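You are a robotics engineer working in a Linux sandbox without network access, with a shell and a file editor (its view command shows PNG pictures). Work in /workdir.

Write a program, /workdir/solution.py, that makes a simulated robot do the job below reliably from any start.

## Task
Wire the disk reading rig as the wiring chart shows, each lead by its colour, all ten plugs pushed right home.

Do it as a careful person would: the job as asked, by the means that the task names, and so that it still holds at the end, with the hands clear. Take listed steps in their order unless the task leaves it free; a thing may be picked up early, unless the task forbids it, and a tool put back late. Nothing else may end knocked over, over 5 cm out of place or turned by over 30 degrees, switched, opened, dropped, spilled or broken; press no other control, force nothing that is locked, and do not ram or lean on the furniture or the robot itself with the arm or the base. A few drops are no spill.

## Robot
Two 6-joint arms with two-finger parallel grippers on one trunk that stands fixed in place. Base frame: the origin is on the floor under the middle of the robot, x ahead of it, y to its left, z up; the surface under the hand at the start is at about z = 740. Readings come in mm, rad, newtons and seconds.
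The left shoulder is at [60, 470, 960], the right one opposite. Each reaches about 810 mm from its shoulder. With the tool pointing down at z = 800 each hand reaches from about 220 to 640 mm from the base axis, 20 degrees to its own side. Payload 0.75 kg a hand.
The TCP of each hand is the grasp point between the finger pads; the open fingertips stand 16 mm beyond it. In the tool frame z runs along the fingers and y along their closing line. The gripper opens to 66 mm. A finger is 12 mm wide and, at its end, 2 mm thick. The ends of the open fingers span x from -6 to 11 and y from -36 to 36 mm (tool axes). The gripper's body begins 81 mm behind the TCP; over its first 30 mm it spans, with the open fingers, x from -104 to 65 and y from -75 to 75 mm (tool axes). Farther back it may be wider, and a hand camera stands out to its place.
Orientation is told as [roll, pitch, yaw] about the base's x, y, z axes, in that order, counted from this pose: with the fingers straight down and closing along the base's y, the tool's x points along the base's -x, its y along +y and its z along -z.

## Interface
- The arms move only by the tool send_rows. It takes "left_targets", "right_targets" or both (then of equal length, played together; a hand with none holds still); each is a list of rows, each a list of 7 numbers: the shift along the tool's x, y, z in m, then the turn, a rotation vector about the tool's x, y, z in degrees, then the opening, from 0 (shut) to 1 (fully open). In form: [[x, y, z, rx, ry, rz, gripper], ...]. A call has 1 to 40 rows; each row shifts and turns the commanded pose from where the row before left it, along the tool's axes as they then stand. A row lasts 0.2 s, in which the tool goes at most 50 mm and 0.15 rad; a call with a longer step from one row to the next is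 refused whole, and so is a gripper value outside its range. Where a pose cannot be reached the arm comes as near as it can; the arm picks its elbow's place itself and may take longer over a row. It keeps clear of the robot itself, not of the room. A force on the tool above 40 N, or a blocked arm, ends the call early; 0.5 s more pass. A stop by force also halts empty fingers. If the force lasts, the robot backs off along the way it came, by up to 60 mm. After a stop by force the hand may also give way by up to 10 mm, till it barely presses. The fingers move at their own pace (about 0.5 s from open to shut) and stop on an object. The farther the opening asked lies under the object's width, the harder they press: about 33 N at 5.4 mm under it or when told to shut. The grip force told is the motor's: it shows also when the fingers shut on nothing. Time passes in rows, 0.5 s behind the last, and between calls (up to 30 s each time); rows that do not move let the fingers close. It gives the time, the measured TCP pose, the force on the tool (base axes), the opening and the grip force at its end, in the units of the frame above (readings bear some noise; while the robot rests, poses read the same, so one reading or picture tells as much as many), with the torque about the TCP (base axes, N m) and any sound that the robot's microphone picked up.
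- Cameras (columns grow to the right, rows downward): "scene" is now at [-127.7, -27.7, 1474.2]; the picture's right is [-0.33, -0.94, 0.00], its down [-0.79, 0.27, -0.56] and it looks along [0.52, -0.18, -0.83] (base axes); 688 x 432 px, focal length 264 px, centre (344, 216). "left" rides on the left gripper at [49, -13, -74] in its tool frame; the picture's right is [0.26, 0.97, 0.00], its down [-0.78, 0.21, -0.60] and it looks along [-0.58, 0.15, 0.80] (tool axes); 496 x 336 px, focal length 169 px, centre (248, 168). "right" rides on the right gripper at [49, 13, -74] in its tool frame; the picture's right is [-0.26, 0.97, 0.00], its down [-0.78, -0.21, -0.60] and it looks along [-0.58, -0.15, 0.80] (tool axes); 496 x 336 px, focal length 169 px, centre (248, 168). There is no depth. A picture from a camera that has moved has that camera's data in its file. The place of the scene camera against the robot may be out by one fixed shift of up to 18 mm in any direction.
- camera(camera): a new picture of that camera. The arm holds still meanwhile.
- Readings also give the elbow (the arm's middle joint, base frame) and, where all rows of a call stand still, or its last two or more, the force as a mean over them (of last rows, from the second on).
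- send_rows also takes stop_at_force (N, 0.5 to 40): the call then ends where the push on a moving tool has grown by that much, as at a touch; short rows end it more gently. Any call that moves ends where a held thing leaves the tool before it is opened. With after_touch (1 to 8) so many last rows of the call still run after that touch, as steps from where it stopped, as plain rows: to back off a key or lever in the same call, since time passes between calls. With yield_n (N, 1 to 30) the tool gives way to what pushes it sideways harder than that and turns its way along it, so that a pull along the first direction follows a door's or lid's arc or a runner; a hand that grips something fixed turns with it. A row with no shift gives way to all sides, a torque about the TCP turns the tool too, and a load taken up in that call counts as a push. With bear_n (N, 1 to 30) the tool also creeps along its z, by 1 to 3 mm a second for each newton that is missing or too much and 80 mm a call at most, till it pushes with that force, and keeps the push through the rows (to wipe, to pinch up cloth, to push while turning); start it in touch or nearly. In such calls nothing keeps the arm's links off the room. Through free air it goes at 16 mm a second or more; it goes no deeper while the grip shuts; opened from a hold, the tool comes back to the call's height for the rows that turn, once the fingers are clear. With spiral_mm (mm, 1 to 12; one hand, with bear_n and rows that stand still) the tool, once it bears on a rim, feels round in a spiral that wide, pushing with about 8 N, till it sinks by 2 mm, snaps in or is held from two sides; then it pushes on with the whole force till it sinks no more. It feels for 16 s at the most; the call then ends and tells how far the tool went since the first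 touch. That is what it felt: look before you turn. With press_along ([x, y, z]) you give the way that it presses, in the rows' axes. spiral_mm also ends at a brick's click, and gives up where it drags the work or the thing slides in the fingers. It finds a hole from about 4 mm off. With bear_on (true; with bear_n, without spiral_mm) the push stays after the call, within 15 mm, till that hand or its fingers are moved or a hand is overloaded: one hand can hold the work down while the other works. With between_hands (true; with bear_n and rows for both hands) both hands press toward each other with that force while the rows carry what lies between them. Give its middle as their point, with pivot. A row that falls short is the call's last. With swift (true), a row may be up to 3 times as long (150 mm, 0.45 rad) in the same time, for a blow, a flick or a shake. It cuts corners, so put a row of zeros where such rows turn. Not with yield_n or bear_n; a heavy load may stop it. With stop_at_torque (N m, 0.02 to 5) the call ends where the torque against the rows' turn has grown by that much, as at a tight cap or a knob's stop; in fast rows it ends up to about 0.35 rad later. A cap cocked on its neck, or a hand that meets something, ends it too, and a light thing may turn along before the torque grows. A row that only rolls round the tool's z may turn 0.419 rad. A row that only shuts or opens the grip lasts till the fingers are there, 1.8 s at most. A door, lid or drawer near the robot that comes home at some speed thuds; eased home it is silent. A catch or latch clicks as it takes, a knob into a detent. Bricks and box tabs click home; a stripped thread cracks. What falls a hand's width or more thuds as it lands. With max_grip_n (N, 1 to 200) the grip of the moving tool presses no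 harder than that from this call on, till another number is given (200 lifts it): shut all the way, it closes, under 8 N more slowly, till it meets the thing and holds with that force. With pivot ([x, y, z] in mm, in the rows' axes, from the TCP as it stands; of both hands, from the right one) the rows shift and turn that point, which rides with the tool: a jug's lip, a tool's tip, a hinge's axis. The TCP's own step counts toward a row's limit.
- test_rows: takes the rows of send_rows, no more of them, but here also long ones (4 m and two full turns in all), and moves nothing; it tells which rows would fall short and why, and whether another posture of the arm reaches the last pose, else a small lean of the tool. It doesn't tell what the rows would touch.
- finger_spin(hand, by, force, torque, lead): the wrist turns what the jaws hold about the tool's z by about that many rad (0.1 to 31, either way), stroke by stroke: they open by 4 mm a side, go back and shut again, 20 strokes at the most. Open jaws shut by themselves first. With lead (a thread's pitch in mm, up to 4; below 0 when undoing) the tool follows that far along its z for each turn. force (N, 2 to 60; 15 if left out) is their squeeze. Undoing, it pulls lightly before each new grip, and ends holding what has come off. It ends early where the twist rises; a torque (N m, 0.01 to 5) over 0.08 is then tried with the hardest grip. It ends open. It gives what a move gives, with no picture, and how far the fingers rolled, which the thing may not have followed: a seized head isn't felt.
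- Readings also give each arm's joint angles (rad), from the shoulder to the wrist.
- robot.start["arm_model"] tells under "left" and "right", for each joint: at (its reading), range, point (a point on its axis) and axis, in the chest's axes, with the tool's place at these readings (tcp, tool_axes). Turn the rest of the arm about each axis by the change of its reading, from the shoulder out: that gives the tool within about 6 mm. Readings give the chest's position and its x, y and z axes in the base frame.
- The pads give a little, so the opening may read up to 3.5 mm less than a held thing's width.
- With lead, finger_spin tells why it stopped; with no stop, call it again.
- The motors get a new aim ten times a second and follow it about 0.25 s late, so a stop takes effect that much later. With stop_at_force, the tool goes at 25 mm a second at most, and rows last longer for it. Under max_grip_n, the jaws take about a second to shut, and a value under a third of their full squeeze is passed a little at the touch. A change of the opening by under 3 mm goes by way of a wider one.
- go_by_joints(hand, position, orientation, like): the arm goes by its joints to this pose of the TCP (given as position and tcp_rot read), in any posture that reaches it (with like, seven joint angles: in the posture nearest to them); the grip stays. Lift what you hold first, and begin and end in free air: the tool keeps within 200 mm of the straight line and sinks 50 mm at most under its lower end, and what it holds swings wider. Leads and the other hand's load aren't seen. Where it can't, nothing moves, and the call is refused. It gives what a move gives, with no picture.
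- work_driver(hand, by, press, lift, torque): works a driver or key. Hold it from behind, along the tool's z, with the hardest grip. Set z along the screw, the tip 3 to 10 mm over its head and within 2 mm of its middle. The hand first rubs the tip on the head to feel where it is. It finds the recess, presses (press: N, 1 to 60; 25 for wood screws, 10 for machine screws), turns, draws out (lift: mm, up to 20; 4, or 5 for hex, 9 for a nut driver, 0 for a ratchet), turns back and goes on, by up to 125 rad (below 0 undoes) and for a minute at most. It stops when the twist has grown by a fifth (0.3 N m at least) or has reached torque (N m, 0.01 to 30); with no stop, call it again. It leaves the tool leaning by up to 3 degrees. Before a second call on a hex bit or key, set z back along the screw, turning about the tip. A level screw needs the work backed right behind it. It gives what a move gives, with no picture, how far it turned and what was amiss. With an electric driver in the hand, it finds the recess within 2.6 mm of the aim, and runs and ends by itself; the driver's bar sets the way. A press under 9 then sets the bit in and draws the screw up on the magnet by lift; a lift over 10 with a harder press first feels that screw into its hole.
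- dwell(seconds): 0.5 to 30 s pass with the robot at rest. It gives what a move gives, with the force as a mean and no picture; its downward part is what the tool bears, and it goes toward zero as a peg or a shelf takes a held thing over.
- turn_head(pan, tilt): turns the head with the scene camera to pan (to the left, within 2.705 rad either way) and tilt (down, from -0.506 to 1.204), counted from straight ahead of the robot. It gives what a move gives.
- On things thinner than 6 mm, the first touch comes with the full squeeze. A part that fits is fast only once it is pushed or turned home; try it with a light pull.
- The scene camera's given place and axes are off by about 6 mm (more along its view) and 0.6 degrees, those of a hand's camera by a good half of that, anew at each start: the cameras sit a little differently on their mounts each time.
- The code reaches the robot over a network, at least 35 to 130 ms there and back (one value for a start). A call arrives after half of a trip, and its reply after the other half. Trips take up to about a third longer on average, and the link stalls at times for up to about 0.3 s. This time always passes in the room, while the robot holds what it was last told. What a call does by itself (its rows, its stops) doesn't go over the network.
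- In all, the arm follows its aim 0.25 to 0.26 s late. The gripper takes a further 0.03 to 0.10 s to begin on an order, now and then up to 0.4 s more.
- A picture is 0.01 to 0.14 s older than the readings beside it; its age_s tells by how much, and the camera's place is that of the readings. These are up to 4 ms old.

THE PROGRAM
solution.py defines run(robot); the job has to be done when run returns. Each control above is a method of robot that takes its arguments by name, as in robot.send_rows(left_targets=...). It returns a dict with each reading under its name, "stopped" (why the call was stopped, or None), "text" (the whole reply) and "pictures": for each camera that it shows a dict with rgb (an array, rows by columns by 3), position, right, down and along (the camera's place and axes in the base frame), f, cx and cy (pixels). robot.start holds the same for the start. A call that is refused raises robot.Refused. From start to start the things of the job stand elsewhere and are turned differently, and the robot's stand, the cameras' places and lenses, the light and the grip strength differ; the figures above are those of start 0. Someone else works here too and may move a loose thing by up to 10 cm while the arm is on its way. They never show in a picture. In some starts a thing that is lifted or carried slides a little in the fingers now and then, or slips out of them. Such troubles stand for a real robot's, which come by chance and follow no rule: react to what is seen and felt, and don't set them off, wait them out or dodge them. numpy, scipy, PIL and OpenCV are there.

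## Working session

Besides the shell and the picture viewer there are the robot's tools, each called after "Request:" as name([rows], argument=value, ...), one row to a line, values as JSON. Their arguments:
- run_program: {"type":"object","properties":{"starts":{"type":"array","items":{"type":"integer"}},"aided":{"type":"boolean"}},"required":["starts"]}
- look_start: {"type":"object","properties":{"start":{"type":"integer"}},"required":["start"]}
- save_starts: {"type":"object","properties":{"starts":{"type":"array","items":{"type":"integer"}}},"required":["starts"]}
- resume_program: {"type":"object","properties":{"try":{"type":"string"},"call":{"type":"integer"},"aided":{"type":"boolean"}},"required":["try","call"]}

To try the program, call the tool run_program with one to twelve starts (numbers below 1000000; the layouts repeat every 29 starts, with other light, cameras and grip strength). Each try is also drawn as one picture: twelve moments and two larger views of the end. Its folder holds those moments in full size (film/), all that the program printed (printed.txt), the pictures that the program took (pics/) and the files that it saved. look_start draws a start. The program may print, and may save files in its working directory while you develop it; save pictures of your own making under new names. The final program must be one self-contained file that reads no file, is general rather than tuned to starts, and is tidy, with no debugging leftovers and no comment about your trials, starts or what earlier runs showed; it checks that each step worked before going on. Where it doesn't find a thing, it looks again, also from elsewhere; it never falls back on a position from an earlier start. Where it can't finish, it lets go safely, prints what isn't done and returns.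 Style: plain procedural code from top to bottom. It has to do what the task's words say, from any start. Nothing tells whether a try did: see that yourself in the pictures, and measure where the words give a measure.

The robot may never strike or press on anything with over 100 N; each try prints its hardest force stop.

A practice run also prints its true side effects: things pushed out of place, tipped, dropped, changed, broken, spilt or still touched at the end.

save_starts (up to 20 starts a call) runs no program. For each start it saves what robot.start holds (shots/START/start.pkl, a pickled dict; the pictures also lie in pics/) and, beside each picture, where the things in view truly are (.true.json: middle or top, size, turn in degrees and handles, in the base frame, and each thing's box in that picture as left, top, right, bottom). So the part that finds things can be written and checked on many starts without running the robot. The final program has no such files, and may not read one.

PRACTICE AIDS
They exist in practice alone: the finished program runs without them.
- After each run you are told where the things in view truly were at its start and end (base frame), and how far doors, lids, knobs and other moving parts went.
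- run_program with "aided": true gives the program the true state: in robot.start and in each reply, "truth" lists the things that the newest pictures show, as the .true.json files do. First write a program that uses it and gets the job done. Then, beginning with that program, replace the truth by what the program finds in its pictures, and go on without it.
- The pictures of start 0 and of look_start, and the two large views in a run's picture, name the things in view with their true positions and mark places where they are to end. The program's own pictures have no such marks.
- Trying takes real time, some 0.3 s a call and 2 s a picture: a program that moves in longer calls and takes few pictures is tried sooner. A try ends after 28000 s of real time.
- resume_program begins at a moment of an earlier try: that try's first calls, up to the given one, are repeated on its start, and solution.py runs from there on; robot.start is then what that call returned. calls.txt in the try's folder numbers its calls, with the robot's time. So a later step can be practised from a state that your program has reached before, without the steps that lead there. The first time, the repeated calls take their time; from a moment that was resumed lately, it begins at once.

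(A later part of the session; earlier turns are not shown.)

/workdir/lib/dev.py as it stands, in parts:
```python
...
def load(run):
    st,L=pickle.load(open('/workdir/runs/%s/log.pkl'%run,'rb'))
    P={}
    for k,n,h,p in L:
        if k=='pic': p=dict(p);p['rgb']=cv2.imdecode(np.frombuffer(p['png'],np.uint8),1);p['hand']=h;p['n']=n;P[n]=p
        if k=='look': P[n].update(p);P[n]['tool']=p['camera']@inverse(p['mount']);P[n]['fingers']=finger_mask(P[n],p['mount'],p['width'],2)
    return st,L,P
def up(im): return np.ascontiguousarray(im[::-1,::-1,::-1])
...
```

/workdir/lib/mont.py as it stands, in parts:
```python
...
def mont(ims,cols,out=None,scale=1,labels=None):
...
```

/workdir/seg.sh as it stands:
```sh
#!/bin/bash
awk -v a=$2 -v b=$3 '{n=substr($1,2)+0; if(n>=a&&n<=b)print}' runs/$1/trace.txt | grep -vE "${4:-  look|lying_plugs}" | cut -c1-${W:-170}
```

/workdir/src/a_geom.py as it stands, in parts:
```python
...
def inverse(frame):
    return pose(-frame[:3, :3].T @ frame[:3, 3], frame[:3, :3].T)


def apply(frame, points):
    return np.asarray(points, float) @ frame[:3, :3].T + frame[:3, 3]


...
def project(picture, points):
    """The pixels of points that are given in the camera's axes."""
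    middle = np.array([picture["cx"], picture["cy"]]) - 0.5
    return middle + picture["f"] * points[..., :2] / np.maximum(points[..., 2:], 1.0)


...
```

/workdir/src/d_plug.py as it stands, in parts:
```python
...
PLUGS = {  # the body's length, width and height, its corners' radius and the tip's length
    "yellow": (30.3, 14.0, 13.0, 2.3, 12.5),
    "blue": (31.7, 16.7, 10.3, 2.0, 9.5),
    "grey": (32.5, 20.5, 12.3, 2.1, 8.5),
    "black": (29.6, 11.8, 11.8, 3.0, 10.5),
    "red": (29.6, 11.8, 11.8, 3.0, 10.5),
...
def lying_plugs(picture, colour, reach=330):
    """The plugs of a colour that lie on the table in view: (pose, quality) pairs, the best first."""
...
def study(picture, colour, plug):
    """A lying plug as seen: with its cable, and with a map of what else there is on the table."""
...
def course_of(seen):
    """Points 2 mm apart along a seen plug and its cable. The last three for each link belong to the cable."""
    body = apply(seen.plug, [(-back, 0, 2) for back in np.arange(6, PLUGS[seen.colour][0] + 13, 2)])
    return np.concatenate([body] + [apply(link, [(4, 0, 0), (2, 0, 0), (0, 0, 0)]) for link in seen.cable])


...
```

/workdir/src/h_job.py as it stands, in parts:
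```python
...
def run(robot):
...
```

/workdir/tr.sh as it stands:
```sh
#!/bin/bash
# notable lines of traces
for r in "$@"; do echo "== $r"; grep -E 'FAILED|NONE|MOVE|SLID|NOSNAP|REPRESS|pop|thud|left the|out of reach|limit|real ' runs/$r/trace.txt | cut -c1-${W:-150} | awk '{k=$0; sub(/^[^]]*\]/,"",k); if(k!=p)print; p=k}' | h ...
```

```bash
cd /workdir && sed -n 401,780p src/h_job.py
```

```text
def note_socket(job, socket, plug):
    """Record what a picture shows in a socket. A plug is home while it stays straight and as deep as it has been."""
    job.filled.discard(socket)
    job.home.discard(socket)
    if plug is not None:
        job.filled.add(socket)
        depth, skew = job.limits[socket]
        job.limits[socket] = max(depth, min(plug[0, 3], 0.7) - 1), skew
        if plug[0, 3] > depth and abs(np.degrees(turn_vector(plug)[2])) < skew:
            job.home.add(socket)


def inspect(job, socket):
    """Look into a socket, from the sides too if no plug shows. Gives the plug's pose or None."""
    for aside in (0, 35, -35):
        plug = in_socket(view(job, -55, SOCKETS[socket][0] + aside, 98), socket)
        if plug is not None:
            break
    note_socket(job, socket, plug)
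    if plug is None:
        job.hints[LEAD_OF[socket]] = home(socket, 60)[:2, 3]
    return plug


def follow_up_pops(job):
    """For each plug that was heard to come out, find the socket that has lost it."""
    for arm in job.arms:
        count, arm.heard = arm.heard.count("pop"), ""
        for socket in sorted(job.filled, key=lambda name: apart(home(name), true_pose(arm))):
            if count and inspect(job, socket) is None:
                count -= 1


# ---------------------------------------------------------------- taking and shifting a plug

def tip_error(arm, goal):
    return abs(apply(goal, (0, 0, 16)) - apply(true_pose(arm), (0, 0, 16)))


def reach(arm, goal, speed):
    """Move the tool to the goal. False if something keeps it from there."""
    for _ in range(3):
        if travel(arm, goal, speed) and tip_error(arm, goal).max() < 8:
            return True
        if np.linalg.norm(arm.force) > 15 or arm.width < 1:
            break
    return False


def settle(arm, goal, slack, tries=4):
    """Bring the fingertips to where the goal pose has them, within the slack (mm along the rig's axes)."""
    for _ in range(tries):
        if np.all(tip_error(arm, goal) < slack):
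            return True
        travel(arm, goal, 50)
    return np.all(tip_error(arm, goal) < 2 * np.array(slack))


def holds(arm, thickness, excess=0.8):
    return -2.7 < arm.width - thickness < excess


def let_go(arm):
    if arm.opening == 0:
        set_opening(arm, max(arm.width, CABLE) + 13)
    rise(arm, true_pose(arm)[2, 3] + 45)


def grip(arm, colour, plug, hold, opening):
    """Come down over a plug, looking on the way, and shut the fingers. Gives its pose in the tool's frame, or None."""
    arm.opening = opening + 8
    if not reach(arm, plug @ hold @ pose(70 * AWAY), 200):
        return None
    for above in (25, 2):
        if not reach(arm, plug @ hold @ pose(above * AWAY), 80):
            return None
        picture, arm.opening = look(arm), opening
        if on_cable(hold):
            aside = cable_aside(picture, colour, plug @ hold)
            if aside is None:
                return None
            plug = pose(aside * (plug @ hold)[:3, 1]) @ plug
        else:
            plug, in_view, fitting = fit_plug(picture, colour, plug, within(4, 4, 0.3, 1, 1, 8), (7, 4, 2.5, 2))
            if in_view * fitting < 0.35:
                return None
    if not settle(arm, plug @ hold, (3, 2.5, 1.6) if on_cable(hold) else (2.5, 2, 1)):
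        return None
    lying = inverse(true_pose(arm)) @ plug
    set_opening(arm, 0)
    if on_cable(hold):
        return lying if holds(arm, CABLE) else None
    pitch = turn_vector(hold[:3, :3] @ lying[:3, :3])[1]
    centred = pose(lying[:3, 3] * [1, 0, 1], hold[:3, :3].T @ turn((0, pitch, 0)))
    return centred if holds(arm, PLUGS[colour][1], 0) else None  # any wider, and a cable is caught beside the plug


def carry(job, arm, colour, held, place):
    """Take the held plug over a place, first drawing it out from under plugs that are in their sockets."""
    plug = true_pose(arm) @ held
    stops = []
    if plug[0, 3] > -60 and room_around(colour, plug, plug_points(plugged(job.filled))) < 30:
        plug = pose((-65 - plug[0, 3], 0, 4)) @ plug
        stops.append(plug)
    stops += [pose((0, 0, CARRY_Z - end[2, 3])) @ end for end in (plug, place)]
    return all(reach(arm, stop @ inverse(held), 100) for stop in stops)


def set_down(job, arm, colour, held, place):
    """Carry a plug to a place on the table, or draw it there if it is held by its cable."""
    if on_cable(inverse(held)):
        there = all(reach(arm, pose((0, 0, 14)) @ tool, 70) for tool in (true_pose(arm), place @ inverse(held)))
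    else:
        there = carry(job, arm, colour, held, place)
    if there:
        reach(arm, pose((0, 0, 0.5)) @ place @ inverse(held), 60)
    job.hints[colour] = (true_pose(arm) @ held)[:2, 3]


def shift_plug(job, seen, sockets, others, by_cable=False):
    """Lay a plug down where a hand can take it to its socket. False if there is no way to try that."""
    whole = study(overview(job, seen.plug), seen.colour, seen.plug)
    spots = cable_grips(whole, 0, links_to_pull(job, whole)) + ([] if by_cable else body_grips(seen, False))
    move = choose_move(job, seen, sockets, others, spots)
    if move is None or not call_in(job.arms, move[0]):
        return False
    arm, hold, opening, place = move
    held = grip(arm, seen.colour, seen.plug, hold, opening)
    if held is not None:
        set_down(job, arm, seen.colour, held, place)
    let_go(arm)
    return True


def rake_plug(job, seen, others):
    """Push a plug out of a tight place with the fingertips. False if there is no way to try that."""
    rake = choose_rake(job, seen, others)
    if rake is None or not call_in(job.arms, rake[0]):
        return False
    arm, (first, last), place = rake
    if reach(arm, first @ pose(70 * AWAY), 200):
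        look(arm)
        set_opening(arm, RAKE_OPENING)
        if reach(arm, first @ pose(2 * AWAY), 70) and settle(arm, first, (3, 3, 1.5)):
            travel(arm, last, 30)
            job.hints[seen.colour] = place[:2, 3]
    let_go(arm)
    return True


def shift_neighbour(job, seen, others):
    """Shift another lead's plug that lies close against this one. False if there is no way to try that."""
    for colour, plug in on_table(others):
        if colour != seen.colour and room_around(colour, plug, plug_points([(seen.colour, seen.plug)])) < 14:
            return shift_plug(job, study(seen.picture, colour, plug), set(WIRING[colour]) - job.filled, others)
    return False


def lift_off(job, loose, others):
    """Take a waiting lead off this one, on top of which it would ride along. True if that was tried.

    Leads that pass both over and under each other are left so, since they would only pull each other.
    """
    colour = loose[0].colour
    waiting = [other for other in WIRING if other != colour and job.filled.isdisjoint(WIRING[other])]
    picture = overview(job, loose[0].plug) if waiting else loose[0].picture
    lower = [study(picture, colour, seen.plug) for seen in loose]
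    for other in waiting:
        on_top = any(lies_under(seen, other) for seen in lower)
        upper = [study(picture, other, seen.plug) for seen in survey(job, other, 2)] if on_top else []
        free = len(upper) == 2 and not any(lies_under(seen, colour) for seen in upper)
        swing = choose_swing(job, upper, lower, others) if free else None
        if swing and call_in(job.arms, swing[0]):
            arm, (first, last), (plug, hold, opening) = swing
            if grip(arm, other, plug, hold, opening) is not None:
                all(reach(arm, pose((0, 0, up)) @ tool, 70) for up, tool in ((35, first), (35, last), (12, last)))
            let_go(arm)
            return True
    return False


# ---------------------------------------------------------------- plugging in

def check_hold(arm, colour, held):
    """Look whether the plug has slid in the fingers. Gives its pose in the tool's frame, or None."""
    picture = look(arm)
    plug, _, fitting = fit_plug(picture, colour, picture["tool"] @ held, within(2, 0.3, 0.8, 1, 1, 0.7))
    fits = [(fitting + 0.08, plug)]
    for slide, pitch in ((0, 0), (0, 0.2), (0, -0.2), (6, 0), (-6, 0)):
        guess = picture["tool"] @ nudge(np.array([0, 0, 12, 0, pitch, 0])) @ pose((0, 0, -12)) @ held
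        plug, _, fitting = fit_plug(picture, colour, guess @ pose((slide, 0, 0)), within(3, 0.3, 2, 1, 6, 0.7))
        fits.append((fitting, plug))
    fitting, plug = max(fits, key=lambda fit: fit[0])
    return inverse(picture["tool"]) @ plug if holds(arm, PLUGS[colour][1]) and fitting > 0.3 else None


def off_socket(arm, held, socket):
    """Where the end of the held plug's tip stands from the mouth of the socket."""
    return apply(inverse(home(socket)) @ true_pose(arm) @ held, (PLUGS[LEAD_OF[socket]][4], 0, 0))


def push(arm, held, rows, **options):
    """Press the held plug along its tip. True if it is heard to snap in."""
    snaps = arm.heard.count("snap")
    if send(arm, [arm.aim] * rows, press_along=held[:3, 0].tolist(), **options):
        arm.aim = pose(arm.rig[:3, 0] * 6) @ arm.read
    return arm.heard.count("snap") > snaps


def plug_in(arm, held, socket):
    """From in front of its socket, push the held plug in till it snaps home.

    It comes up in steps that all go forward, since joints that turn back stick. A push drifts away from
    the arm's own side, so it begins a little toward that side.
    """
    colour = LEAD_OF[socket]
    width, tip = PLUGS[colour][1], PLUGS[colour][4]
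    for aside, level, slack in ((0.5, -0.2, 1.2), (0.8, 0.5, 1.6), (1.0, -1.0, 2.5), (0.3, 1.2, 4.0)):
        for gap in (22, 14, 9, 5, 1.5):
            goal = pose((0, aside * SIDE[arm.name] - 0.2, level)) @ home(socket, tip + gap)
            if not reach(arm, goal @ inverse(held), 50):
                return False
            if gap == 14:
                held = check_hold(arm, colour, held)
                if held is None or not can_push(arm, socket, inverse(held), 2):
                    return False
        if abs(off_socket(arm, held, socket) - (goal - home(socket))[:3, 3])[1:].max() > slack:
            continue
        snapped = push(arm, held, 2, bear_n=15, spiral_mm=4)
        depth, *across = off_socket(arm, held, socket)
        if not snapped and holds(arm, width) and depth > 4 and np.hypot(*across) < 4:
            snapped = push(arm, held, 12, bear_n=13)
        if snapped or not holds(arm, width):
            return snapped
        travel(arm, pose((-35, 0, 0)) @ true_pose(arm), 50)
    return False


def press_home(job, socket):
    """Take hold of a plug that is in its socket but not home, and push it on."""
    colour = LEAD_OF[socket]
    plug, ways = inspect(job, socket), ways_in(job, socket)
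    if plug is None or not ways or not call_in(job.arms, ways[0][1]):
        return
    _, arm, tilt = ways[0]
    held = grip(arm, colour, plug, hold_at(body_spot(colour), tilt), PLUGS[colour][1] + 12)
    if held is not None:
        travel(arm, home(socket, -1) @ inverse(held), 20)
        if not push(arm, held, 12, bear_n=10) and off_socket(arm, held, socket)[0] < PLUGS[colour][4] - 3:
            plug_in(arm, held, socket)
        job.limits[socket] = LIMITS_ONCE_PRESSED
    let_go(arm)
    inspect(job, socket)


def make_room(job, arm, loose, socket):
    """Check that a socket is empty, and shift a plug that it would shut in. True if nothing had to change."""
    picture = view_from(arm, -105, SOCKETS[socket][0], 140)
    note_socket(job, socket, in_socket(picture, socket))
    if socket in job.filled:
        return False
    others = plugs_around(job, [picture], loose) + plugged([socket])
    hanging = plug_points(plugged([socket]))
    for colour, plug in on_table(others):
        tool = plug @ hold_at(body_spot(colour, BODY_MIDDLE), 24)
        shut_in = crowding(tool, PLUGS[colour][1] + 8, hanging) > 4 or room_around(colour, plug, hanging) < 6
        if shut_in and colour != LEAD_OF[socket] and job.shifts[socket] < 2:
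            job.shifts[socket] += 1
            if shift_plug(job, study(picture, colour, plug), set(WIRING[colour]) - job.filled, others):
                return False
    return True


def take_to_socket(job, seen, socket, arm, hold, opening):
    """Pick a plug up and plug it in, or else lay it back. True if it ends in the socket."""
    colour, plug = seen.colour, seen.plug
    held = grip(arm, colour, plug, hold, opening)
    if held is None:
        let_go(arm)
        return False
    snapped = carry(job, arm, colour, held, home(socket, PLUGS[colour][4] + 26)) and plug_in(arm, held, socket)
    if not snapped and arm.width > 2 * CABLE:
        reach(arm, pose((-25, 0, 0)) @ true_pose(arm), 50)
        set_down(job, arm, colour, held, pose((min(0, -80 - plug[0, 3]), 0, 0)) @ plug)
    let_go(arm)
    job.limits[socket] = LIMITS
    note_socket(job, socket, in_socket(look(arm), socket))
    if snapped and socket not in job.home:
        inspect(job, socket)
    if not snapped:
        job.home.discard(socket)
    return socket in job.filled


def free_plug(job, seen, socket, others):
    """Get a plug out of a place from which it can't be taken, by other means each time. False if there are none."""
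    means = [lambda: shift_plug(job, seen, [socket], others), lambda: shift_neighbour(job, seen, others),
             lambda: rake_plug(job, seen, others)]
    for _ in means:
        job.freeings[socket] += 1
        if means[(job.freeings[socket] - 1) % len(means)]():
            return True
    return False


def work_on(job, colour):
    """Take the next step with one lead: press a plug home, plug one in or shift one. False if there is none to take.

    A lead's first plug never goes across its second one. After a miss the grip is warier; after two, or
    where a cable lies over the plug, the plug is first drawn aside by its own cable.
    """
    for socket in WIRING[colour]:
        if socket in job.filled - job.home:
            press_home(job, socket)
            return True
    sockets = [socket for socket in WIRING[colour] if socket not in job.filled]
    loose = survey(job, colour, len(sockets))
    if not loose:
        return False
    others = plugs_around(job, [seen.picture for seen in loose], loose)
    if len(loose) == 2 and job.swings[colour] < 2 and lift_off(job, loose, others):
        job.swings[colour] += 1
        return True
    pairs = [(seen, socket) for seen, socket in zip(loose * 2, sockets)
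             if lead_over_mate(seen, others, SOCKETS[socket][0]) > 28]
    misses = job.misses[colour] % 3
    choice = choose_grip(job, pairs, others, misses == 1)
    if choice is None:
        return any(free_plug(job, seen, socket, others) for seen, socket in pairs)
    seen, socket, arm = choice[:3]
    covered = cover(seen) > 25 or room_around(colour, seen.plug, plug_points(plugged(job.filled))) < 4
    if misses == 2 or (covered and job.shifts[colour] < 2):
        job.misses[colour] += misses == 2
        job.shifts[colour] += 1
        if shift_plug(job, seen, [socket], others, True):
            return True
    if call_in(job.arms, arm) and make_room(job, arm, loose, socket):
        job.misses[colour] = 0 if take_to_socket(job, *choice) else misses + 1
        job.shifts[colour] = 0
    return True


def wire_leads(job):
    """Work on the first lead that isn't finished, till each is finished or has had its share of steps."""
    steps = dict.fromkeys(WIRING, 12)
    while True:
        follow_up_pops(job)
        due = [colour for colour in WIRING if steps[colour] and not job.home.issuperset(WIRING[colour])]
        if not due:
            return
        steps[due[0]] = steps[due[0]] - 1 if work_on(job, due[0]) else 0


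def run(robot):
    job = SimpleNamespace(
        arms=[new_arm(robot, name) for name in HANDS], filled=set(), home=set(),
        limits=dict.fromkeys(LEAD_OF, LIMITS), misses=Counter(), shifts=Counter(), freeings=Counter(), swings=Counter(),
        hints={colour: (-100, np.mean([SOCKETS[s][0] for s in sockets])) for colour, sockets in WIRING.items()})
    try:
        get_ready(robot, job.arms)
        for _ in range(4):
            wire_leads(job)
            for socket in sorted(LEAD_OF, key=lambda name: -SOCKETS[name][0]):
                inspect(job, socket)
            if len(job.home) == len(LEAD_OF):
                break
    except (GiveUp, robot.Refused) as trouble:
        print("Cannot go on:", trouble)
    for arm in job.arms:
        if arm.opening == 0:
            let_go(arm)
        withdraw(arm)
    missing = [f"{colour} plug in {socket}" for socket, colour in LEAD_OF.items() if socket not in job.home]
    print("Not done: " + ", ".join(missing) if missing else "All ten plugs are home.")
```

```bash
cd /workdir && cat lib/trace.py lib/dev.py lib/ed.py s5.py s6.py s7.py; ls runs | tail -30
```

```text
# ---- development tracing (appended to experiments only)
import pickle as _pk, time as _time, re as _re
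np.set_printoptions(suppress=True,precision=1,linewidth=250)
LOG=[];_OUT=open('trace.txt','w');_N=[0];_T=[0.];_D=[0]
def six(T): return np.r_[T[:3,3],np.degrees(turn_vector(T))]
def deg(v): return np.r_[v[:3],np.degrees(v[3:])]
def _s(x):
    if isinstance(x,np.ndarray): return _re.sub(' +',' ',str(six(x) if x.shape==(4,4) else x))
    if isinstance(x,SimpleNamespace): return x.name[0].upper()
    if isinstance(x,dict): return 'pic%s'%x.get('call')
    if isinstance(x,(list,tuple)): return '' if x and isinstance(x[-1],SimpleNamespace) else '('+', '.join(map(_s,x))+')'
    if isinstance(x,(float,np.floating)): return '%.2f'%x
    return str(x)
def note(*a): print('[%d %.0fs]'%(_N[0],_T[0]),*map(_s,a),file=_OUT,flush=True)
class _Proxy:
    def __init__(s,r): s.r=r;s.start=r.start;s.Refused=r.Refused;s.truth=r.start.get('truth')
    def __getattr__(s,n):
        def call(**k):
            r=getattr(s.r,n)(**k);_N[0]+=1;_T[0]=r.get('time_s',_T[0])
            if n=='camera':
                s.truth=r.get('truth');r['pictures'][k['camera']]['call']=_N[0]
                p=dict(r['pictures'][k['camera']]);p['png']=cv2.imencode('.png',p.pop('rgb'))[1].tobytes();p['truth']=s.truth;LOG.append(('pic',_N[0],k['camera'],p))
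            else:
                LOG.append((n,_N[0],k,{a:b for a,b in r.items() if a not in('pictures','truth')}))
                ex=[l.replace('; the commanded pose is now the measured one','').replace('it sank and bears again, or is held from two sides','sank') for l in r['text'].split('\n') if not l.startswith(('time_s','left_','right_','chest','head pan','left joints allow','right joints allow','stops so far'))]
                if ex: note('  REPLY',' | '.join(ex))
            return r
        return call
_look=look
def look(arm,*a,**k):
    before=true_pose(arm);p=_look(arm,*a,**k)
    LOG.append(('look',_N[0],arm.name,dict(camera=p['camera'],located=p['located'],mount=arm.mount,width=arm.width,read=arm.read,joints=arm.joints,before=before,rig=arm.rig,aim=arm.aim)))
    note('  look' if p['located'] else '  UNLOCATED',arm,true_pose(arm)@pose(axes=DOWN),'jump',deg(difference(true_pose(arm),before)))
    return p
_send=send
def send(arm,aims,**k):
    r=_send(arm,aims,**k);LOG.append(('send',_N[0],arm.name,dict(aim=arm.aim,read=arm.read,joints=arm.joints,aimed=solve_joints(arm,arm.aim,arm.joints),force=arm.force,width=arm.width,true=None if arm.rig is None else true_pose(arm))))
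    if np.linalg.norm(arm.force)>14 and not k: note('  FORCE',arm,arm.force)
    return r
def _wrap(name,show):
    if name not in globals(): return
    f=globals()[name]
    def g(*a,**k):
        n=_N[0];pre=true_pose(a[0]) if getattr(a[0],'rig',None) is not None else None
        r=f(*a,**k);t=show(r,pre,*a,**k)
        if t is not None: note(name,*t)
        clean=lambda x:(getattr(x,'name',None) or (set(x.filled) if hasattr(x,'filled') else (x.colour,x.plug,x.picture.get('call')))) if isinstance(x,SimpleNamespace) else x.get('call') if isinstance(x,dict) else [clean(y) for y in x] if isinstance(x,(list,tuple)) else None if isinstance(x,_Proxy) else x
        LOG.append(('f:'+name,_N[0],n,(clean(a),clean(r))))
        return r
    globals()[name]=g
_wrap('fit_mount',lambda r,p,*a:r)
_wrap('find_rig',lambda r,p,*a:r)
_xy=lambda T:six(T)[[0,1,5]]
_h=lambda h:'tilt %d back %d'%(round(np.degrees(np.arccos(min(1,-h[2,2])))),round(np.linalg.norm(apply(h,(0,0,16))[:2])))
_wrap('lying_plugs',lambda r,p,pic,c,*a:(pic,c,[(_xy(T),q) for T,q in r]) if r else None)
_wrap('survey',lambda r,p,j,c,n:(c,n,[(_xy(x.plug),x.picture,'cover %d'%cover(x),len(x.cable)) for x in r],'' if len(r)==n else 'FAILED') if n else None)
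_wrap('choose_grip',lambda r,p,j,*a:('NONE',) if r is None else (r[0].colour,r[2],_h(r[3]),'open %d'%r[4],'lift %.1f'%(apply(r[0].plug@r[3],(5.2,0,16))[2]),_xy(r[0].plug),r[1]))
_wrap('choose_move',lambda r,p,j,x,*a:(x.colour,'MOVE',_xy(x.plug),'NONE') if r is None else (x.colour,'MOVE',_xy(x.plug),r[0],_h(r[1]),_xy(r[3])))
_wrap('choose_rake',lambda r,p,j,x,*a:(x.colour,'MOVE rake',_xy(x.plug),'NONE') if r is None else (x.colour,'MOVE rake',_xy(x.plug),r[0],[t@pose((0,0,16),DOWN) for t in r[1]]))
_wrap('choose_swing',lambda r,p,j,u,*a:(u[0].colour,'MOVE swing',[_xy(x.plug) for x in u],'NONE') if r is None else (u[0].colour,'MOVE swing',[_xy(x.plug) for x in u],r[0],[_xy(t@pose((0,0,16),DOWN)) for t in r[1]]))
_wrap('cable_aside',lambda r,p,*a:('FAILED',) if r is None else (r,))
_wrap('lies_under',lambda r,p,x,c,*a:(x.colour,c,a,x.picture) if r else None)
_wrap('links_to_pull',lambda r,p,j,x:(r,len(x.cable)))
_wrap('travel',lambda r,p,arm,goal,*a:None if r else ('FAILED',arm,goal@pose(axes=DOWN),joints_for(arm,goal)))
_wrap('reach',lambda r,p,arm,goal,*a:None if r else ('FAILED',arm,goal@pose(axes=DOWN),tip_error(arm,goal),arm.force,arm.width))
_wrap('settle',lambda r,p,arm,goal,*a:('' if r else 'FAILED',apply(p,(0,0,16))-apply(goal,(0,0,16)),'->',apply(true_pose(arm),(0,0,16))-apply(goal,(0,0,16))))
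_wrap('grip',lambda r,p,arm,c,plug,hold,*a:(c,'FAILED' if r is None else hold@r,'width',arm.width,_F[0],'q',arm.joints[2:5]))
_wrap('check_hold',lambda r,p,arm,c,held:('FAILED' if r is None else inverse(held)@r,'SLID' if r is not None and apart(r,held)>3 else '',np.array([f[1] for f in _F[5::-1]])*10))
def _ps(r,p,arm,held,*a,**k):
    s=min(LEAD_OF,key=lambda s:apart(home(s),p@held))
    return (s,'from',(inverse(home(s))@p@held@pose((PLUGS[LEAD_OF[s]][4],0,0)))[:3,3],'to',(inverse(home(s))@true_pose(arm)@held)[:3,3],arm.force,arm.width,arm,'' if r else 'NOSNAP')
_wrap('push',_ps)
_wrap('plug_in',lambda r,p,arm,held,s,*a:(s,'OK' if r else 'FAILED'))
_wrap('in_socket',lambda r,p,pic,s:(s,'empty' if r is None else inverse(home(s))@r,_F[0]))
_wrap('set_down',lambda r,p,*a:())
_wrap('press_home',lambda r,p,j,s:('REPRESS',s,s in j.home))
_F=[None];_fp=fit_plug
def fit_plug(*a,**k):
    r=_fp(*a,**k);_F.insert(0,r[1:]);return r
_run=run
def run(robot):
    t=_time.time()
    try: _run(_Proxy(robot))
    finally:
        note('real',round(_time.time()-t),'cpu',round(_time.process_time()))
        _pk.dump((robot.start,LOG),open('log.pkl','wb'))
import glob,sys,pickle,json,time
sys.path.insert(0,'/workdir/lib')
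for _f in sorted(glob.glob('/workdir/src/*.py')): exec(compile(open(_f).read(),_f,'exec'))
from mont import mont
from plot import plot
np.set_printoptions(suppress=True,precision=2,linewidth=170)
def rd(r,h): return pose(r[h+'_position'],Rotation.from_euler('xyz',r[h+'_tcp_rot']).as_matrix()@np.diag([-1.,1,-1]))
def six(T): return np.r_[T[:3,3],np.degrees(turn_vector(T))]
def load(run):
    st,L=pickle.load(open('/workdir/runs/%s/log.pkl'%run,'rb'))
    P={}
    for k,n,h,p in L:
        if k=='pic': p=dict(p);p['rgb']=cv2.imdecode(np.frombuffer(p['png'],np.uint8),1);p['hand']=h;p['n']=n;P[n]=p
        if k=='look': P[n].update(p);P[n]['tool']=p['camera']@inverse(p['mount']);P[n]['fingers']=finger_mask(P[n],p['mount'],p['width'],2)
    return st,L,P
def up(im): return np.ascontiguousarray(im[::-1,::-1,::-1])
def crop(p,T,c,size=80,k=3,img=None,extra=()):
    u=np.round(project(p,apply(inverse(p['camera'])@T,(-16,0,0))))
    im=cv2.resize(cv2.getRectSubPix(p['rgb'] if img is None else img,(size+1,size+1),tuple(map(float,u))),None,fx=k,fy=k,interpolation=cv2.INTER_CUBIC)
    for TT,col in [(T,(255,0,255))]+[(e,(0,255,0)) for e in extra]:
        o=outline_points(p,TT,plug_parts(c))[0][::2];o=o[~behind_fingers(p,apply(TT,o))]
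        for q in project(p,apply(inverse(p['camera'])@TT,np.r_[o,[(PLUGS[c][4],0,0)]])): cv2.circle(im,tuple(map(int,(q-u+size/2+.5)*k)),int(k>3),col,-1)
    return up(im)
def replay(run,fn,n):
    """job and args of a logged planner call at call number n"""
    st,L,P=load(run);rb=SimpleNamespace(start=st)
    e=[e for e in L if e[0]=='f:'+fn and e[1]==n][0];a=list(e[3][0])
    job=SimpleNamespace(arms=[new_arm(rb,h) for h in HANDS],filled=a[0] or set(),hints={})
    rig=[x[3]['rig'] for x in L if x[0]=='look'][0]
    for arm in job.arms:
        arm.rig=rig;lk=[x[3] for x in L if x[0]=='look' and x[2]==arm.name]
        k=min([x for x in L if x[0]=='look' and x[2]==arm.name],key=lambda x:abs(x[1]-n))[3]
        arm.error[6:9]=(k['camera']@inverse(k['mount']))[:3,3]-(inverse(rig)@k['read'])[:3,3]
    def un(x):
        if isinstance(x,(list,tuple)):
            if len(x)==3 and isinstance(x[0],str) and isinstance(x[2],int): return study(P[x[2]],x[0],x[1])
            return [un(y) for y in x]
        return x
    return job,un(a[1:]),P
_h=lambda h:'%d/%d'%(round(np.degrees(np.arccos(min(1,-h[2,2])))),round(np.linalg.norm(apply(h,(0,0,16))[:2])))
def sub(path, old, new, n=1):
    path='/workdir/'+path
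    s=open(path).read()
    assert s.count(old)==n, (path, old, s.count(old))
    open(path,'w').write(s.replace(old,new))
J='src/h_job.py'
exec(open('lib/dev.py').read())
ims=[];lab=[]
for run in (29, 14, 36, 47, 15, 17, 12, 3, 4, 9):
    st,L,P=load('017_start%d'%run);o=[]
    for e in [e for e in L if e[0]=='ov']:
        p=P[e[1]];c=e[2]
        for T in e[3][0]:
            s=study(p,c,T)
            if len(s.cable)<20: o.append('%s short %d'%(c,len(s.cable)))
            for u in PLUGS:
                m=cable_maps(p)
                v=seen_at(p,m[u]-m[c],course_of(s),0);near=seen_at(p,cv2.dilate(blur(m[u],1),np.ones((5,5))),course_of(s),0)
                if u!=c and (v.max()>0.1 or near.max()>0.5):
                    k=np.argmax(v+near)
                    q=project(p,apply(inverse(p['camera']),course_of(s)[k]))
                    ims.append(up(cv2.resize(cv2.getRectSubPix(p['rgb'],(37,37),tuple(map(float,q))),None,fx=4,fy=4,interpolation=cv2.INTER_CUBIC)));lab.append('%d %s/%s %.2f %.1f'%(run,u[:3],c[:3],v[k],near[k]))
    print(run,o)
mont(ims,10,'v/a.png',1,lab)
exec(open('lib/dev.py').read())
np.set_printoptions(precision=0)
for run,n in (('016_start14',277),('016_start36',356),('016_start47',103),('016_start29',110),('016_start29',174),('016_start29',587),('016_start10',152)):
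    job,(seen,socks,others,bc),P=replay(run,'choose_move',n)
    print(run,six(seen.plug),len(seen.cable),links_to_pull(job,seen),socks)
    t=time.time();r=choose_grip(job,[(seen,socks[0])],others,False);print('  grip',r and (r[2].name,_h(r[3])),'%.1fs'%(time.time()-t))
    t=time.time();r=choose_move(job,seen,socks,others,cable_grips(seen,0,links_to_pull(job,seen))+body_grips(seen,False));print('  move',r and (r[0].name,_h(r[1]),six(r[3])),'%.1fs'%(time.time()-t))
    t=time.time();r=choose_rake(job,seen,others);print('  rake',r and (r[0].name,[str(six(t@pose((0,0,16),DOWN))) for t in r[1]]),'%.1fs'%(time.time()-t))
exec(open('lib/dev.py').read())
ims=[];lab=[]
for a in sys.argv[1:]:
    if 'start' in a: run=a;st,L,P=load(run);continue
    k=min(P,key=lambda m:abs(m-int(a)));ims.append(up(P[k]['rgb'])[96:,98:398]);lab.append('%s %d'%(run[9:],k))
mont(ims,4,'v/a.png',1.2,lab)
016_start10
016_start11
016_start12
016_start14
016_start15
016_start16
016_start17
016_start19
016_start29
016_start36
016_start47
016_start8
017_start12
017_start14
017_start15
017_start17
017_start29
017_start3
017_start36
017_start4
017_start47
017_start9
018_start0
018_start14
018_start15
018_start29
018_start3
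018_start36
018_start43
018_start47
```

```bash
cd /workdir && N=40 W=150 ./tr.sh 018_start14 018_start15 018_start43; grep -n "lies_under" runs/018_start{14,15,43}/trace.txt | cut -c1-140 | head -30
```

```text
== 018_start14
[144 205s] choose_grip NONE
[146 208s] choose_move grey MOVE [-79.7 -59.4 50.2] R tilt 20 back 69 [ -70. -119.4 45. ]
[176 257s] choose_swing blue MOVE swing ([-50.4 161.6 5.8], [-44.1 109.7 6.1]) NONE
[191 280s] check_hold [-1.2 0. 3.2 -0. -4.5 -0. ] SLID [8.4 9. 9.1 8.9 7.5 9.4]
[195 296s]   REPLY the left tool went since the first touch: [4.6, -0.3, 8.3] | stopped in row 2 (left hand): the force on the tool passed its limit a
[195 296s] push computer VIDEO from [-0.9 0.2 -0.2] to [-3.2 -3.8 6. ] [ 3.9 -3.9 0.4] 19.90 L NOSNAP
[199 300s] check_hold [-5. 0.3 -6.4 0.2 22.8 0.2] SLID [5.2 6.3 9.9 5.4 2.9 5.4]
[214 320s] choose_grip NONE
[214 320s] choose_rake grey MOVE rake [-80.9 -70.8 48.7] L ([-61.2 -71.2 7.1 -7. -27.4 -28.1], [-118.2 -86.5 7.1 -7. -27.4 -28.1])
[235 355s] choose_move grey MOVE [-125.9 -87.3 86. ] R tilt 20 back 52 [-160. -102.3 86. ]
[243 368s] reach FAILED R [-168.1 -159.1 32.4 14.1 -16.3 79.2] [21.7 1.4 16. ] [19.6 12.6 -1.3] 3.20
[247 375s] choose_grip NONE
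[249 378s] choose_move grey MOVE [-82.3 -49.1 89.1] R tilt 20 back 63 [-160. -79.1 89.1]
[260 402s]   REPLY heard: pop
[276 423s] choose_move grey MOVE [-99.4 -71.6 48.6] R tilt 20 back 15 [-110. -146.6 45. ]
[332 516s] push screen VIDEO from [-1.6 -0.5 -0.5] to [-7.2 2.3 -4.3] [-19.4 -4.4 5.6] 19.90 R NOSNAP
[356 544s] settle FAILED [-0.7 -0.3 1.6] -> [-2.2 -0.7 -4.1]
[356 544s] grip grey FAILED width 32.90 (1.00, 0.94) q [ 1.1 -0.4 0.8]
[359 548s] press_home REPRESS screen VIDEO False
[373 565s] push screen VIDEO from [6.7 0.3 0.9] to [-0.5 0.5 0.4] [-16.1 -14. 6.3] 19.90 R NOSNAP
[377 570s] press_home REPRESS screen VIDEO True
[393 591s] choose_swing yellow MOVE swing ([-145. 241.4 24.8], [-122.7 190.6 17.6]) L ([-237.9 216.5 1.8], [-230.4 266.9 -18.2])
[534 778s] real 1202 cpu 113
== 018_start15
[95 139s] choose_move grey MOVE [-80.2 -54.1 41.6] R tilt 10 back 57 [-110. -39.1 41.6]
[113 167s] choose_move grey MOVE [-105.6 -51.9 49.4] R tilt 10 back 57 [ -90. -126.9 49.4]
[128 194s] choose_grip NONE
[130 197s] choose_move black MOVE [ -60.5 -118.3 38.3] R tilt 10 back 96 [-110. -73.3 38.3]
[145 222s] choose_grip NONE
[147 226s] choose_move grey MOVE [-128.5 -101.3 39.7] R tilt 10 back 52 [-160. -101.3 0. ]
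[162 251s] choose_grip NONE
[162 251s] choose_rake black MOVE rake [-135. -111.9 7.7] NONE
[164 255s] choose_move black MOVE [-135. -111.9 7.7] R tilt 10 back 83 [-135. -141.9 7.7]
[178 277s] choose_grip NONE
[180 280s] choose_move grey MOVE [-145. -122.2 20.1] R tilt 10 back 68 [-160. -182.2 0. ]
[196 308s] choose_grip NONE
[196 308s] choose_rake black MOVE rake [-156.4 -192.3 -8.2] NONE
[198 312s] choose_move black MOVE [-156.4 -192.3 -8.2] R tilt 10 back 71 [-160. -117.3 0. ]
[212 334s] choose_grip NONE
[214 338s] choose_move grey MOVE [-161.3 -104.7 24.3] R tilt 10 back 69 [-160. -179.7 0. ]
[228 363s] choose_grip NONE
[228 363s] choose_rake black MOVE rake [-161.1 -188.4 -9.9] NONE
[230 368s] choose_move black MOVE [-161.1 -188.4 -9.9] R tilt 10 back 66 [-160. -113.4 0. ]
[245 390s] choose_grip NONE
[247 393s] choose_move grey MOVE [-164.5 -91.7 36. ] R tilt 10 back 69 [-135. -166.7 20. ]
[262 421s] choose_grip NONE
[262 421s] choose_rake black MOVE rake [-135.1 -188.2 -4.1] R ([-125.2 -176.1 5.4 2. -7.8 28.6], [-176.3 -205.6 5.4 2. -7.8 28.6])
[300 481s] choose_move black MOVE [-111.5 -189. -62.6] R tilt 10 back 87 [ -90. -114. -45.]
[328 524s] plug_in screen VIDEO FAILED
[453 700s] check_hold [-4.7 0.3 2.1 -0.2 16.6 -0.3] SLID [4.9 5.6 9.6 3.5 4.9 4.7]
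[541 809s] real 1273 cpu 143
== 018_start43
[71 105s] choose_swing grey MOVE swing ([-82.4 47. 24.8], [-57.1 -1.1 28.6]) L ([-138.6 -65.6 60.1], [-163.2 -1.7 40.1])
[129 194s] choose_move grey MOVE [-80.2 -69.5 34.2] R tilt 20 back 57 [-110. -54.5 20. ]
[144 218s] choose_grip NONE
[146 222s] choose_move black MOVE [-67.3 -60.7 32.1] R tilt 20 back 102 [ -70. -105.7 32.1]
[161 244s] choose_grip NONE
[163 249s] choose_move grey MOVE [ -92.6 -114.5 25.1] R tilt 20 back 63 [-110. -84.5 25.1]
[178 270s] choose_grip NONE
[178 270s] choose_rake black MOVE rake [-77.5 -90.9 22.9] R ([-86.8 -71.9 6.3 0. -18. 0. ], [ -86.8 -130.9 6.3 0. -18. 0. ])
[191 292s] choose_move grey MOVE [ -95.1 -111.9 21.4] R tilt 20 back 15 [-90. -51.9 0. ]
[288 442s] check_hold [-3.3 0.5 1.9 -0.1 6.7 1.3] SLID [7.4 9.9 9.9 9.9 8.9 8.4]
[311 472s] choose_swing yellow MOVE swing ([-144.4 241.6 25.4], [-121.9 191.2 18.4]) L ([-236.8 215.9 -0.3], [-234.5 251.4 -10.3])
[450 658s] real 1018 cpu 98
runs/018_start14/trace.txt:59:[74 104s] lies_under black grey () pic74
runs/018_start14/trace.txt:63:[76 107s] lies_under grey black () pic74
runs/018_start14/trace.txt:116:[146 208s] lies_under grey black (31) pic146
runs/018_start14/trace.txt:136:[169 247s] lies_under grey blue () pic169
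runs/018_start14/trace.txt:184:[235 355s] lies_under grey black (21) pic235
runs/018_start14/trace.txt:202:[249 378s] lies_under grey black (30) pic249
runs/018_start14/trace.txt:313:[387 585s] lies_under blue yellow () pic387
runs/018_start15/trace.txt:51:[66 97s] lies_under black grey () pic66
runs/018_start15/trace.txt:55:[68 99s] lies_under grey black () pic66
runs/018_start15/trace.txt:338:[367 582s] lies_under blue yellow () pic367
runs/018_start15/trace.txt:344:[371 586s] lies_under yellow blue () pic367
runs/018_start43/trace.txt:53:[66 95s] lies_under black grey () pic66
runs/018_start43/trace.txt:82:[96 143s] lies_under black grey () pic96
runs/018_start43/trace.txt:86:[98 145s] lies_under grey black () pic96
runs/018_start43/trace.txt:261:[307 467s] lies_under blue yellow () pic307
```

View /workdir/start0/pics/000_scene.png

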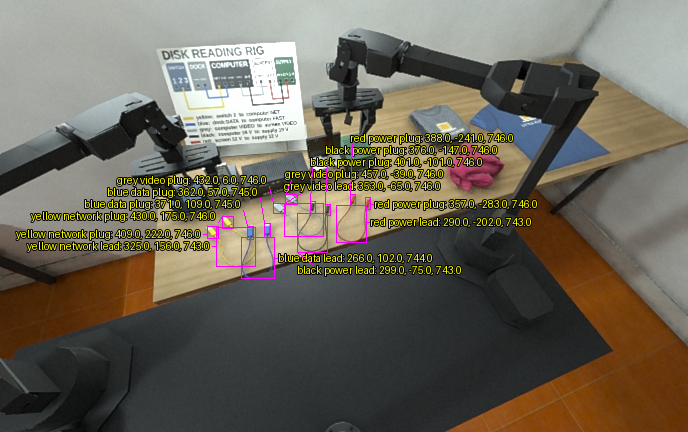

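```bash
cd /workdir && ls shots | wc -l && ls shots/3 shots/3/pics && cat lib/mont.py && cat > s8.py <<'E'
exec(open('lib/dev.py').read())
ims=[];lab=[]
for a in sys.argv[1:]:
    if 'start' in a: run=a;st,L,P=load(run);continue
    k=min(P,key=lambda m:abs(m-int(a)));ims.append(cv2.resize(up(P[k]['rgb'])[120:,138:358],None,fx=2,fy=2,interpolation=cv2.INTER_CUBIC));lab.append('%s %d'%(run[9:],k))
mont(ims,3,'v/a.png',1,lab)
E
python3 s8.py 018_start14 74 146 018_start15 66 95 018_start43 66 96
```

```text
20
shots/3:
pics
start.pkl

shots/3/pics:
000_left.json
000_left.png
000_left.true.json
000_right.json
000_right.png
000_right.true.json
000_scene.json
000_scene.png
000_scene.true.json
import sys,cv2,numpy as np
def mont(ims,cols,out=None,scale=1,labels=None):
    ims=[cv2.resize(i,None,fx=scale,fy=scale,interpolation=cv2.INTER_CUBIC if scale>1 else cv2.INTER_AREA) if scale!=1 else i.copy() for i in ims]
    ims=[cv2.cvtColor(i,cv2.COLOR_GRAY2BGR) if i.ndim==2 else i for i in ims]
    h=max(i.shape[0] for i in ims);w=max(i.shape[1] for i in ims)
    rows=-(-len(ims)//cols)
    M=np.zeros((rows*h,cols*w,3),np.uint8)
    for k,i in enumerate(ims):
        if labels: cv2.putText(i,str(labels[k]),(3,13),0,0.45,(0,255,255),1)
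        M[k//cols*h:k//cols*h+i.shape[0],k%cols*w:k%cols*w+i.shape[1]]=i
    if out: cv2.imwrite(out,M)
    return M
if __name__=='__main__':
    cols=int(sys.argv[1]);sc=float(sys.argv[2]);fs=sys.argv[3:]
    ims=[cv2.imread(f) for f in fs]
    ims=[i[::-1,::-1].copy() if i.shape[:2]==(336,496) else i for i in ims]
    mont(ims,cols,'/workdir/v/a.png',sc,[f.split('/')[-1][:-4] for f in fs])
```

View /workdir/v/a.png

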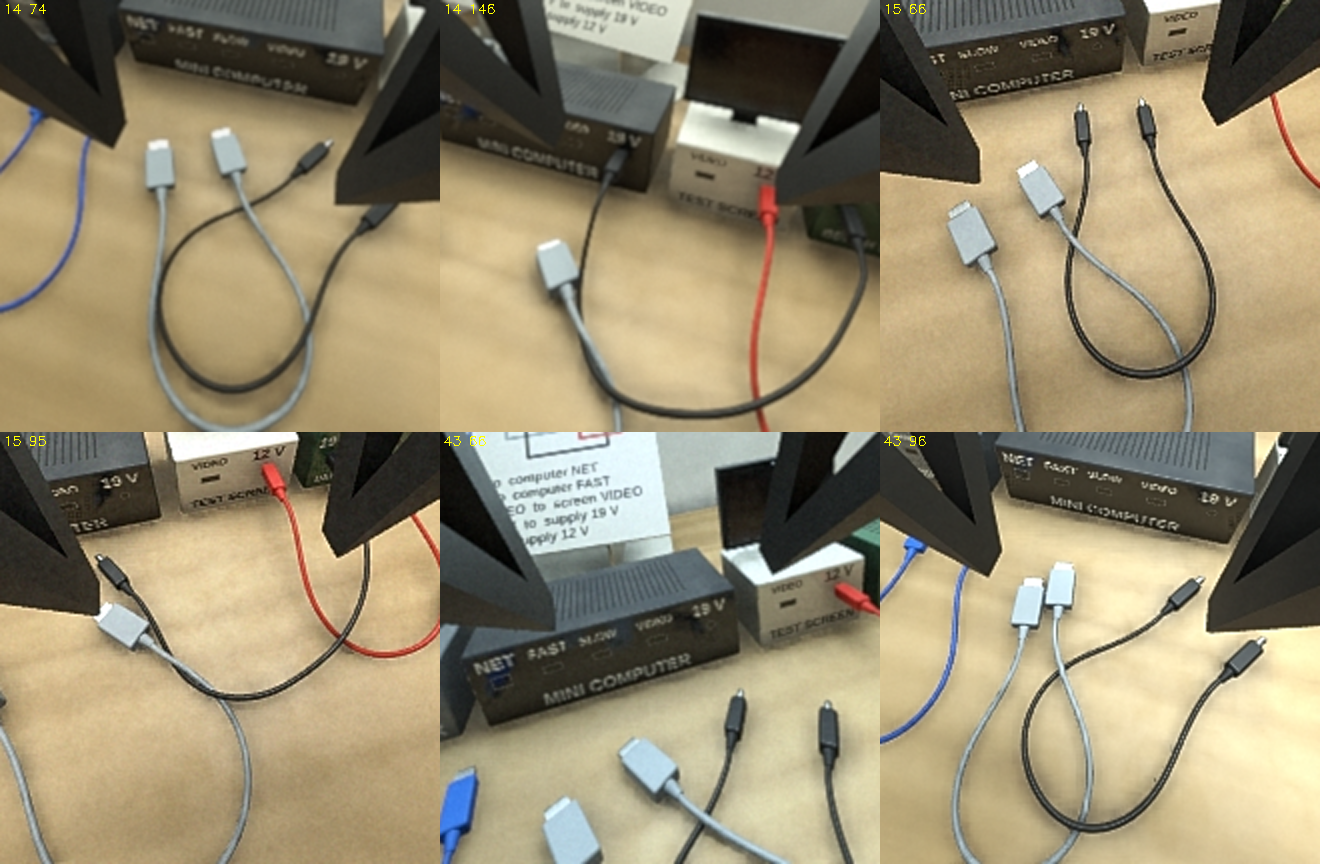

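```bash
cd /workdir && W=150 ./seg.sh 018_start15 360 480 'look|lying_plugs|settle|check_hold|REPLY|in_socket|grip [a-z]+ \[' | head -30; python3 s8.py 018_start15 367 395 420 440 470 500
```

```text
[365 579s] survey blue 2 (([-56.6 171.1 -3.1], pic365, cover 0, 10), ([-58.8 119.1 -3.5], pic365, cover 0, 6)) 
[367 582s] lies_under blue yellow () pic367
[371 586s] survey yellow 2 (([-87.6 262.3 9.1], pic369, cover 0, 7), ([-86.2 211.8 10.8], pic371, cover 0, 8)) 
[371 586s] lies_under yellow blue () pic367
[371 586s] choose_grip blue L tilt 21 back 15 open 30 lift 2.0 [-58.8 119.1 -3.5] computer FAST
[378 596s]   UNLOCATED L [-78.6 120.1 20.6 -0.9 -20.8 -4.2] jump [ 0. -0. -0. 0. 0. 0.]
[389 611s] push computer FAST from [-1.2 0.3 0.1] to [ 0.7 -0.3 -0.3] [-0.1 -0.6 4.9] 15.80 L 
[389 611s] plug_in computer FAST OK
[394 617s] survey blue 1 (([-55.5 171.2 -4.7], pic394, cover 0, 8)) 
[394 617s] choose_grip blue L tilt 21 back 15 open 24 lift 2.0 [-55.5 171.2 -4.7] dock DATA
[411 641s] push dock DATA from [-1.2 0.3 -0.2] to [ 1. -0.6 -0.3] [-4.1 2.6 6. ] 16.00 L 
[411 641s] plug_in dock DATA OK
[416 646s] survey yellow 2 (([-87.2 262.3 23.3], pic416, cover 0, 6), ([-42.8 205.5 29.8], pic416, cover 0, 12)) 
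[416 646s] choose_grip yellow L tilt 21 back 15 open 28 lift 1.9 [-87.2 262.3 23.3] switch 2
[434 678s] push switch 2 from [-2.3 -0.5 0.1] to [ 1.2 -0.3 -0.9] [-4.3 0.8 6.4] 12.80 L 
[434 678s] plug_in switch 2 OK
[439 683s] survey yellow 1 (([-35.1 208. 25.9], pic439, cover 0, 12)) 
[439 683s] choose_grip yellow L tilt 21 back 15 open 22 lift 2.0 [-35.1 208. 25.9] computer NET
[446 692s]   UNLOCATED L [-53.7 201.6 22. 2.9 -20.6 17.2] jump [-0. 0.1 0. -0. -0. 0.1]
[457 709s] push computer NET from [-1.5 0.1 -1.3] to [-0.6 -0.4 -0.4] [-2.7 3.3 4.4] 12.80 L 
[457 709s] plug_in computer NET OK
```

View /workdir/v/a.png

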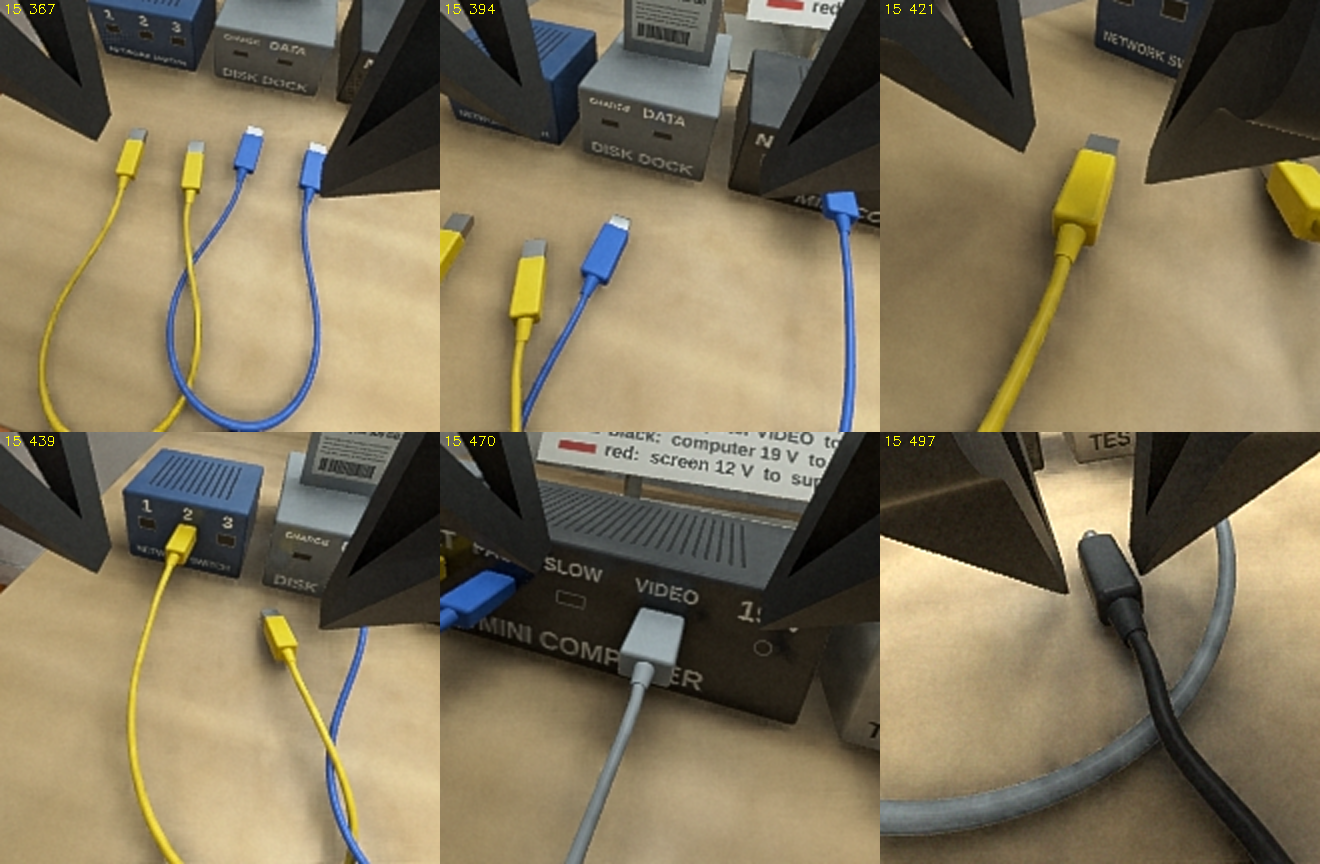

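```bash
cd /workdir && W=150 ./seg.sh 018_start43 62 71 'lying_plugs|settle|check_hold|REPLY|in_socket|grip [a-z]+ \[' | head -30; cat > s9.py <<'E'
exec(open('lib/dev.py').read())
ims=[];lab=[]
for a in sys.argv[1:]:
    if 'start' in a: run=a;st,L,P=load(run);continue
    k=min(P,key=lambda m:abs(m-int(a)));p=P[k];im=cv2.resize(p['rgb'],None,fx=1.4,fy=1.4,interpolation=cv2.INTER_CUBIC)
    for c in PLUGS:
        for T,q in lying_plugs(p,c)[:2]:
            s=study(p,c,T)
            for u in project(p,apply(inverse(p['camera']),course_of(s)[::3])): cv2.circle(im,tuple(map(int,(u+.5)*1.4)),1,(255,0,255),-1)
    ims.append(up(im));lab.append('%s %d'%(run[9:],k))
mont(ims,2,'v/a.png',1,lab)
E
python3 s9.py 018_start43 66 018_start14 146
```

```text
[62 90s]   look R [ -40.8 -203.8 95.8 -1.3 -24.6 0.4] jump [-0.5 -0.1 0. 0. 0.1 -0. ]
[64 92s]   look R [-104.2 -107. 142.4 -0. -16.4 -0.2] jump [ 0.6 -0.2 0.2 -0.1 0. -0.2]
[64 92s] survey black 2 (([-48.4 -81.9 -34. ], pic64, cover 0, 9), ([ -78.3 -132.4 -36.9], pic64, cover 0, 5)) 
[66 95s]   look R [-149.3 -26.8 177.3 -0. -34.6 -0.5] jump [ 0.2 -1.1 0.8 0.2 -0. -0.2]
[66 95s] lies_under black grey () pic66
[69 102s]   look L [-118.4 189. 146.9 0.9 -30.5 -0.3] jump [-9.5 -3. 0.7 0.6 -0.8 -0. ]
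[71 105s]   look L [-107.9 6.5 135.5 1.4 -16. 0.8] jump [-1. 2.3 0.3 0.6 -0.7 1.1]
[71 105s] survey grey 2 (([-82.4 47. 24.8], pic71, cover 0, 5), ([-57.1 -1.1 28.6], pic71, cover 0, 8)) 
[71 105s] choose_swing grey MOVE swing ([-82.4 47. 24.8], [-57.1 -1.1 28.6]) L ([-138.6 -65.6 60.1], [-163.2 -1.7 40.1])
```

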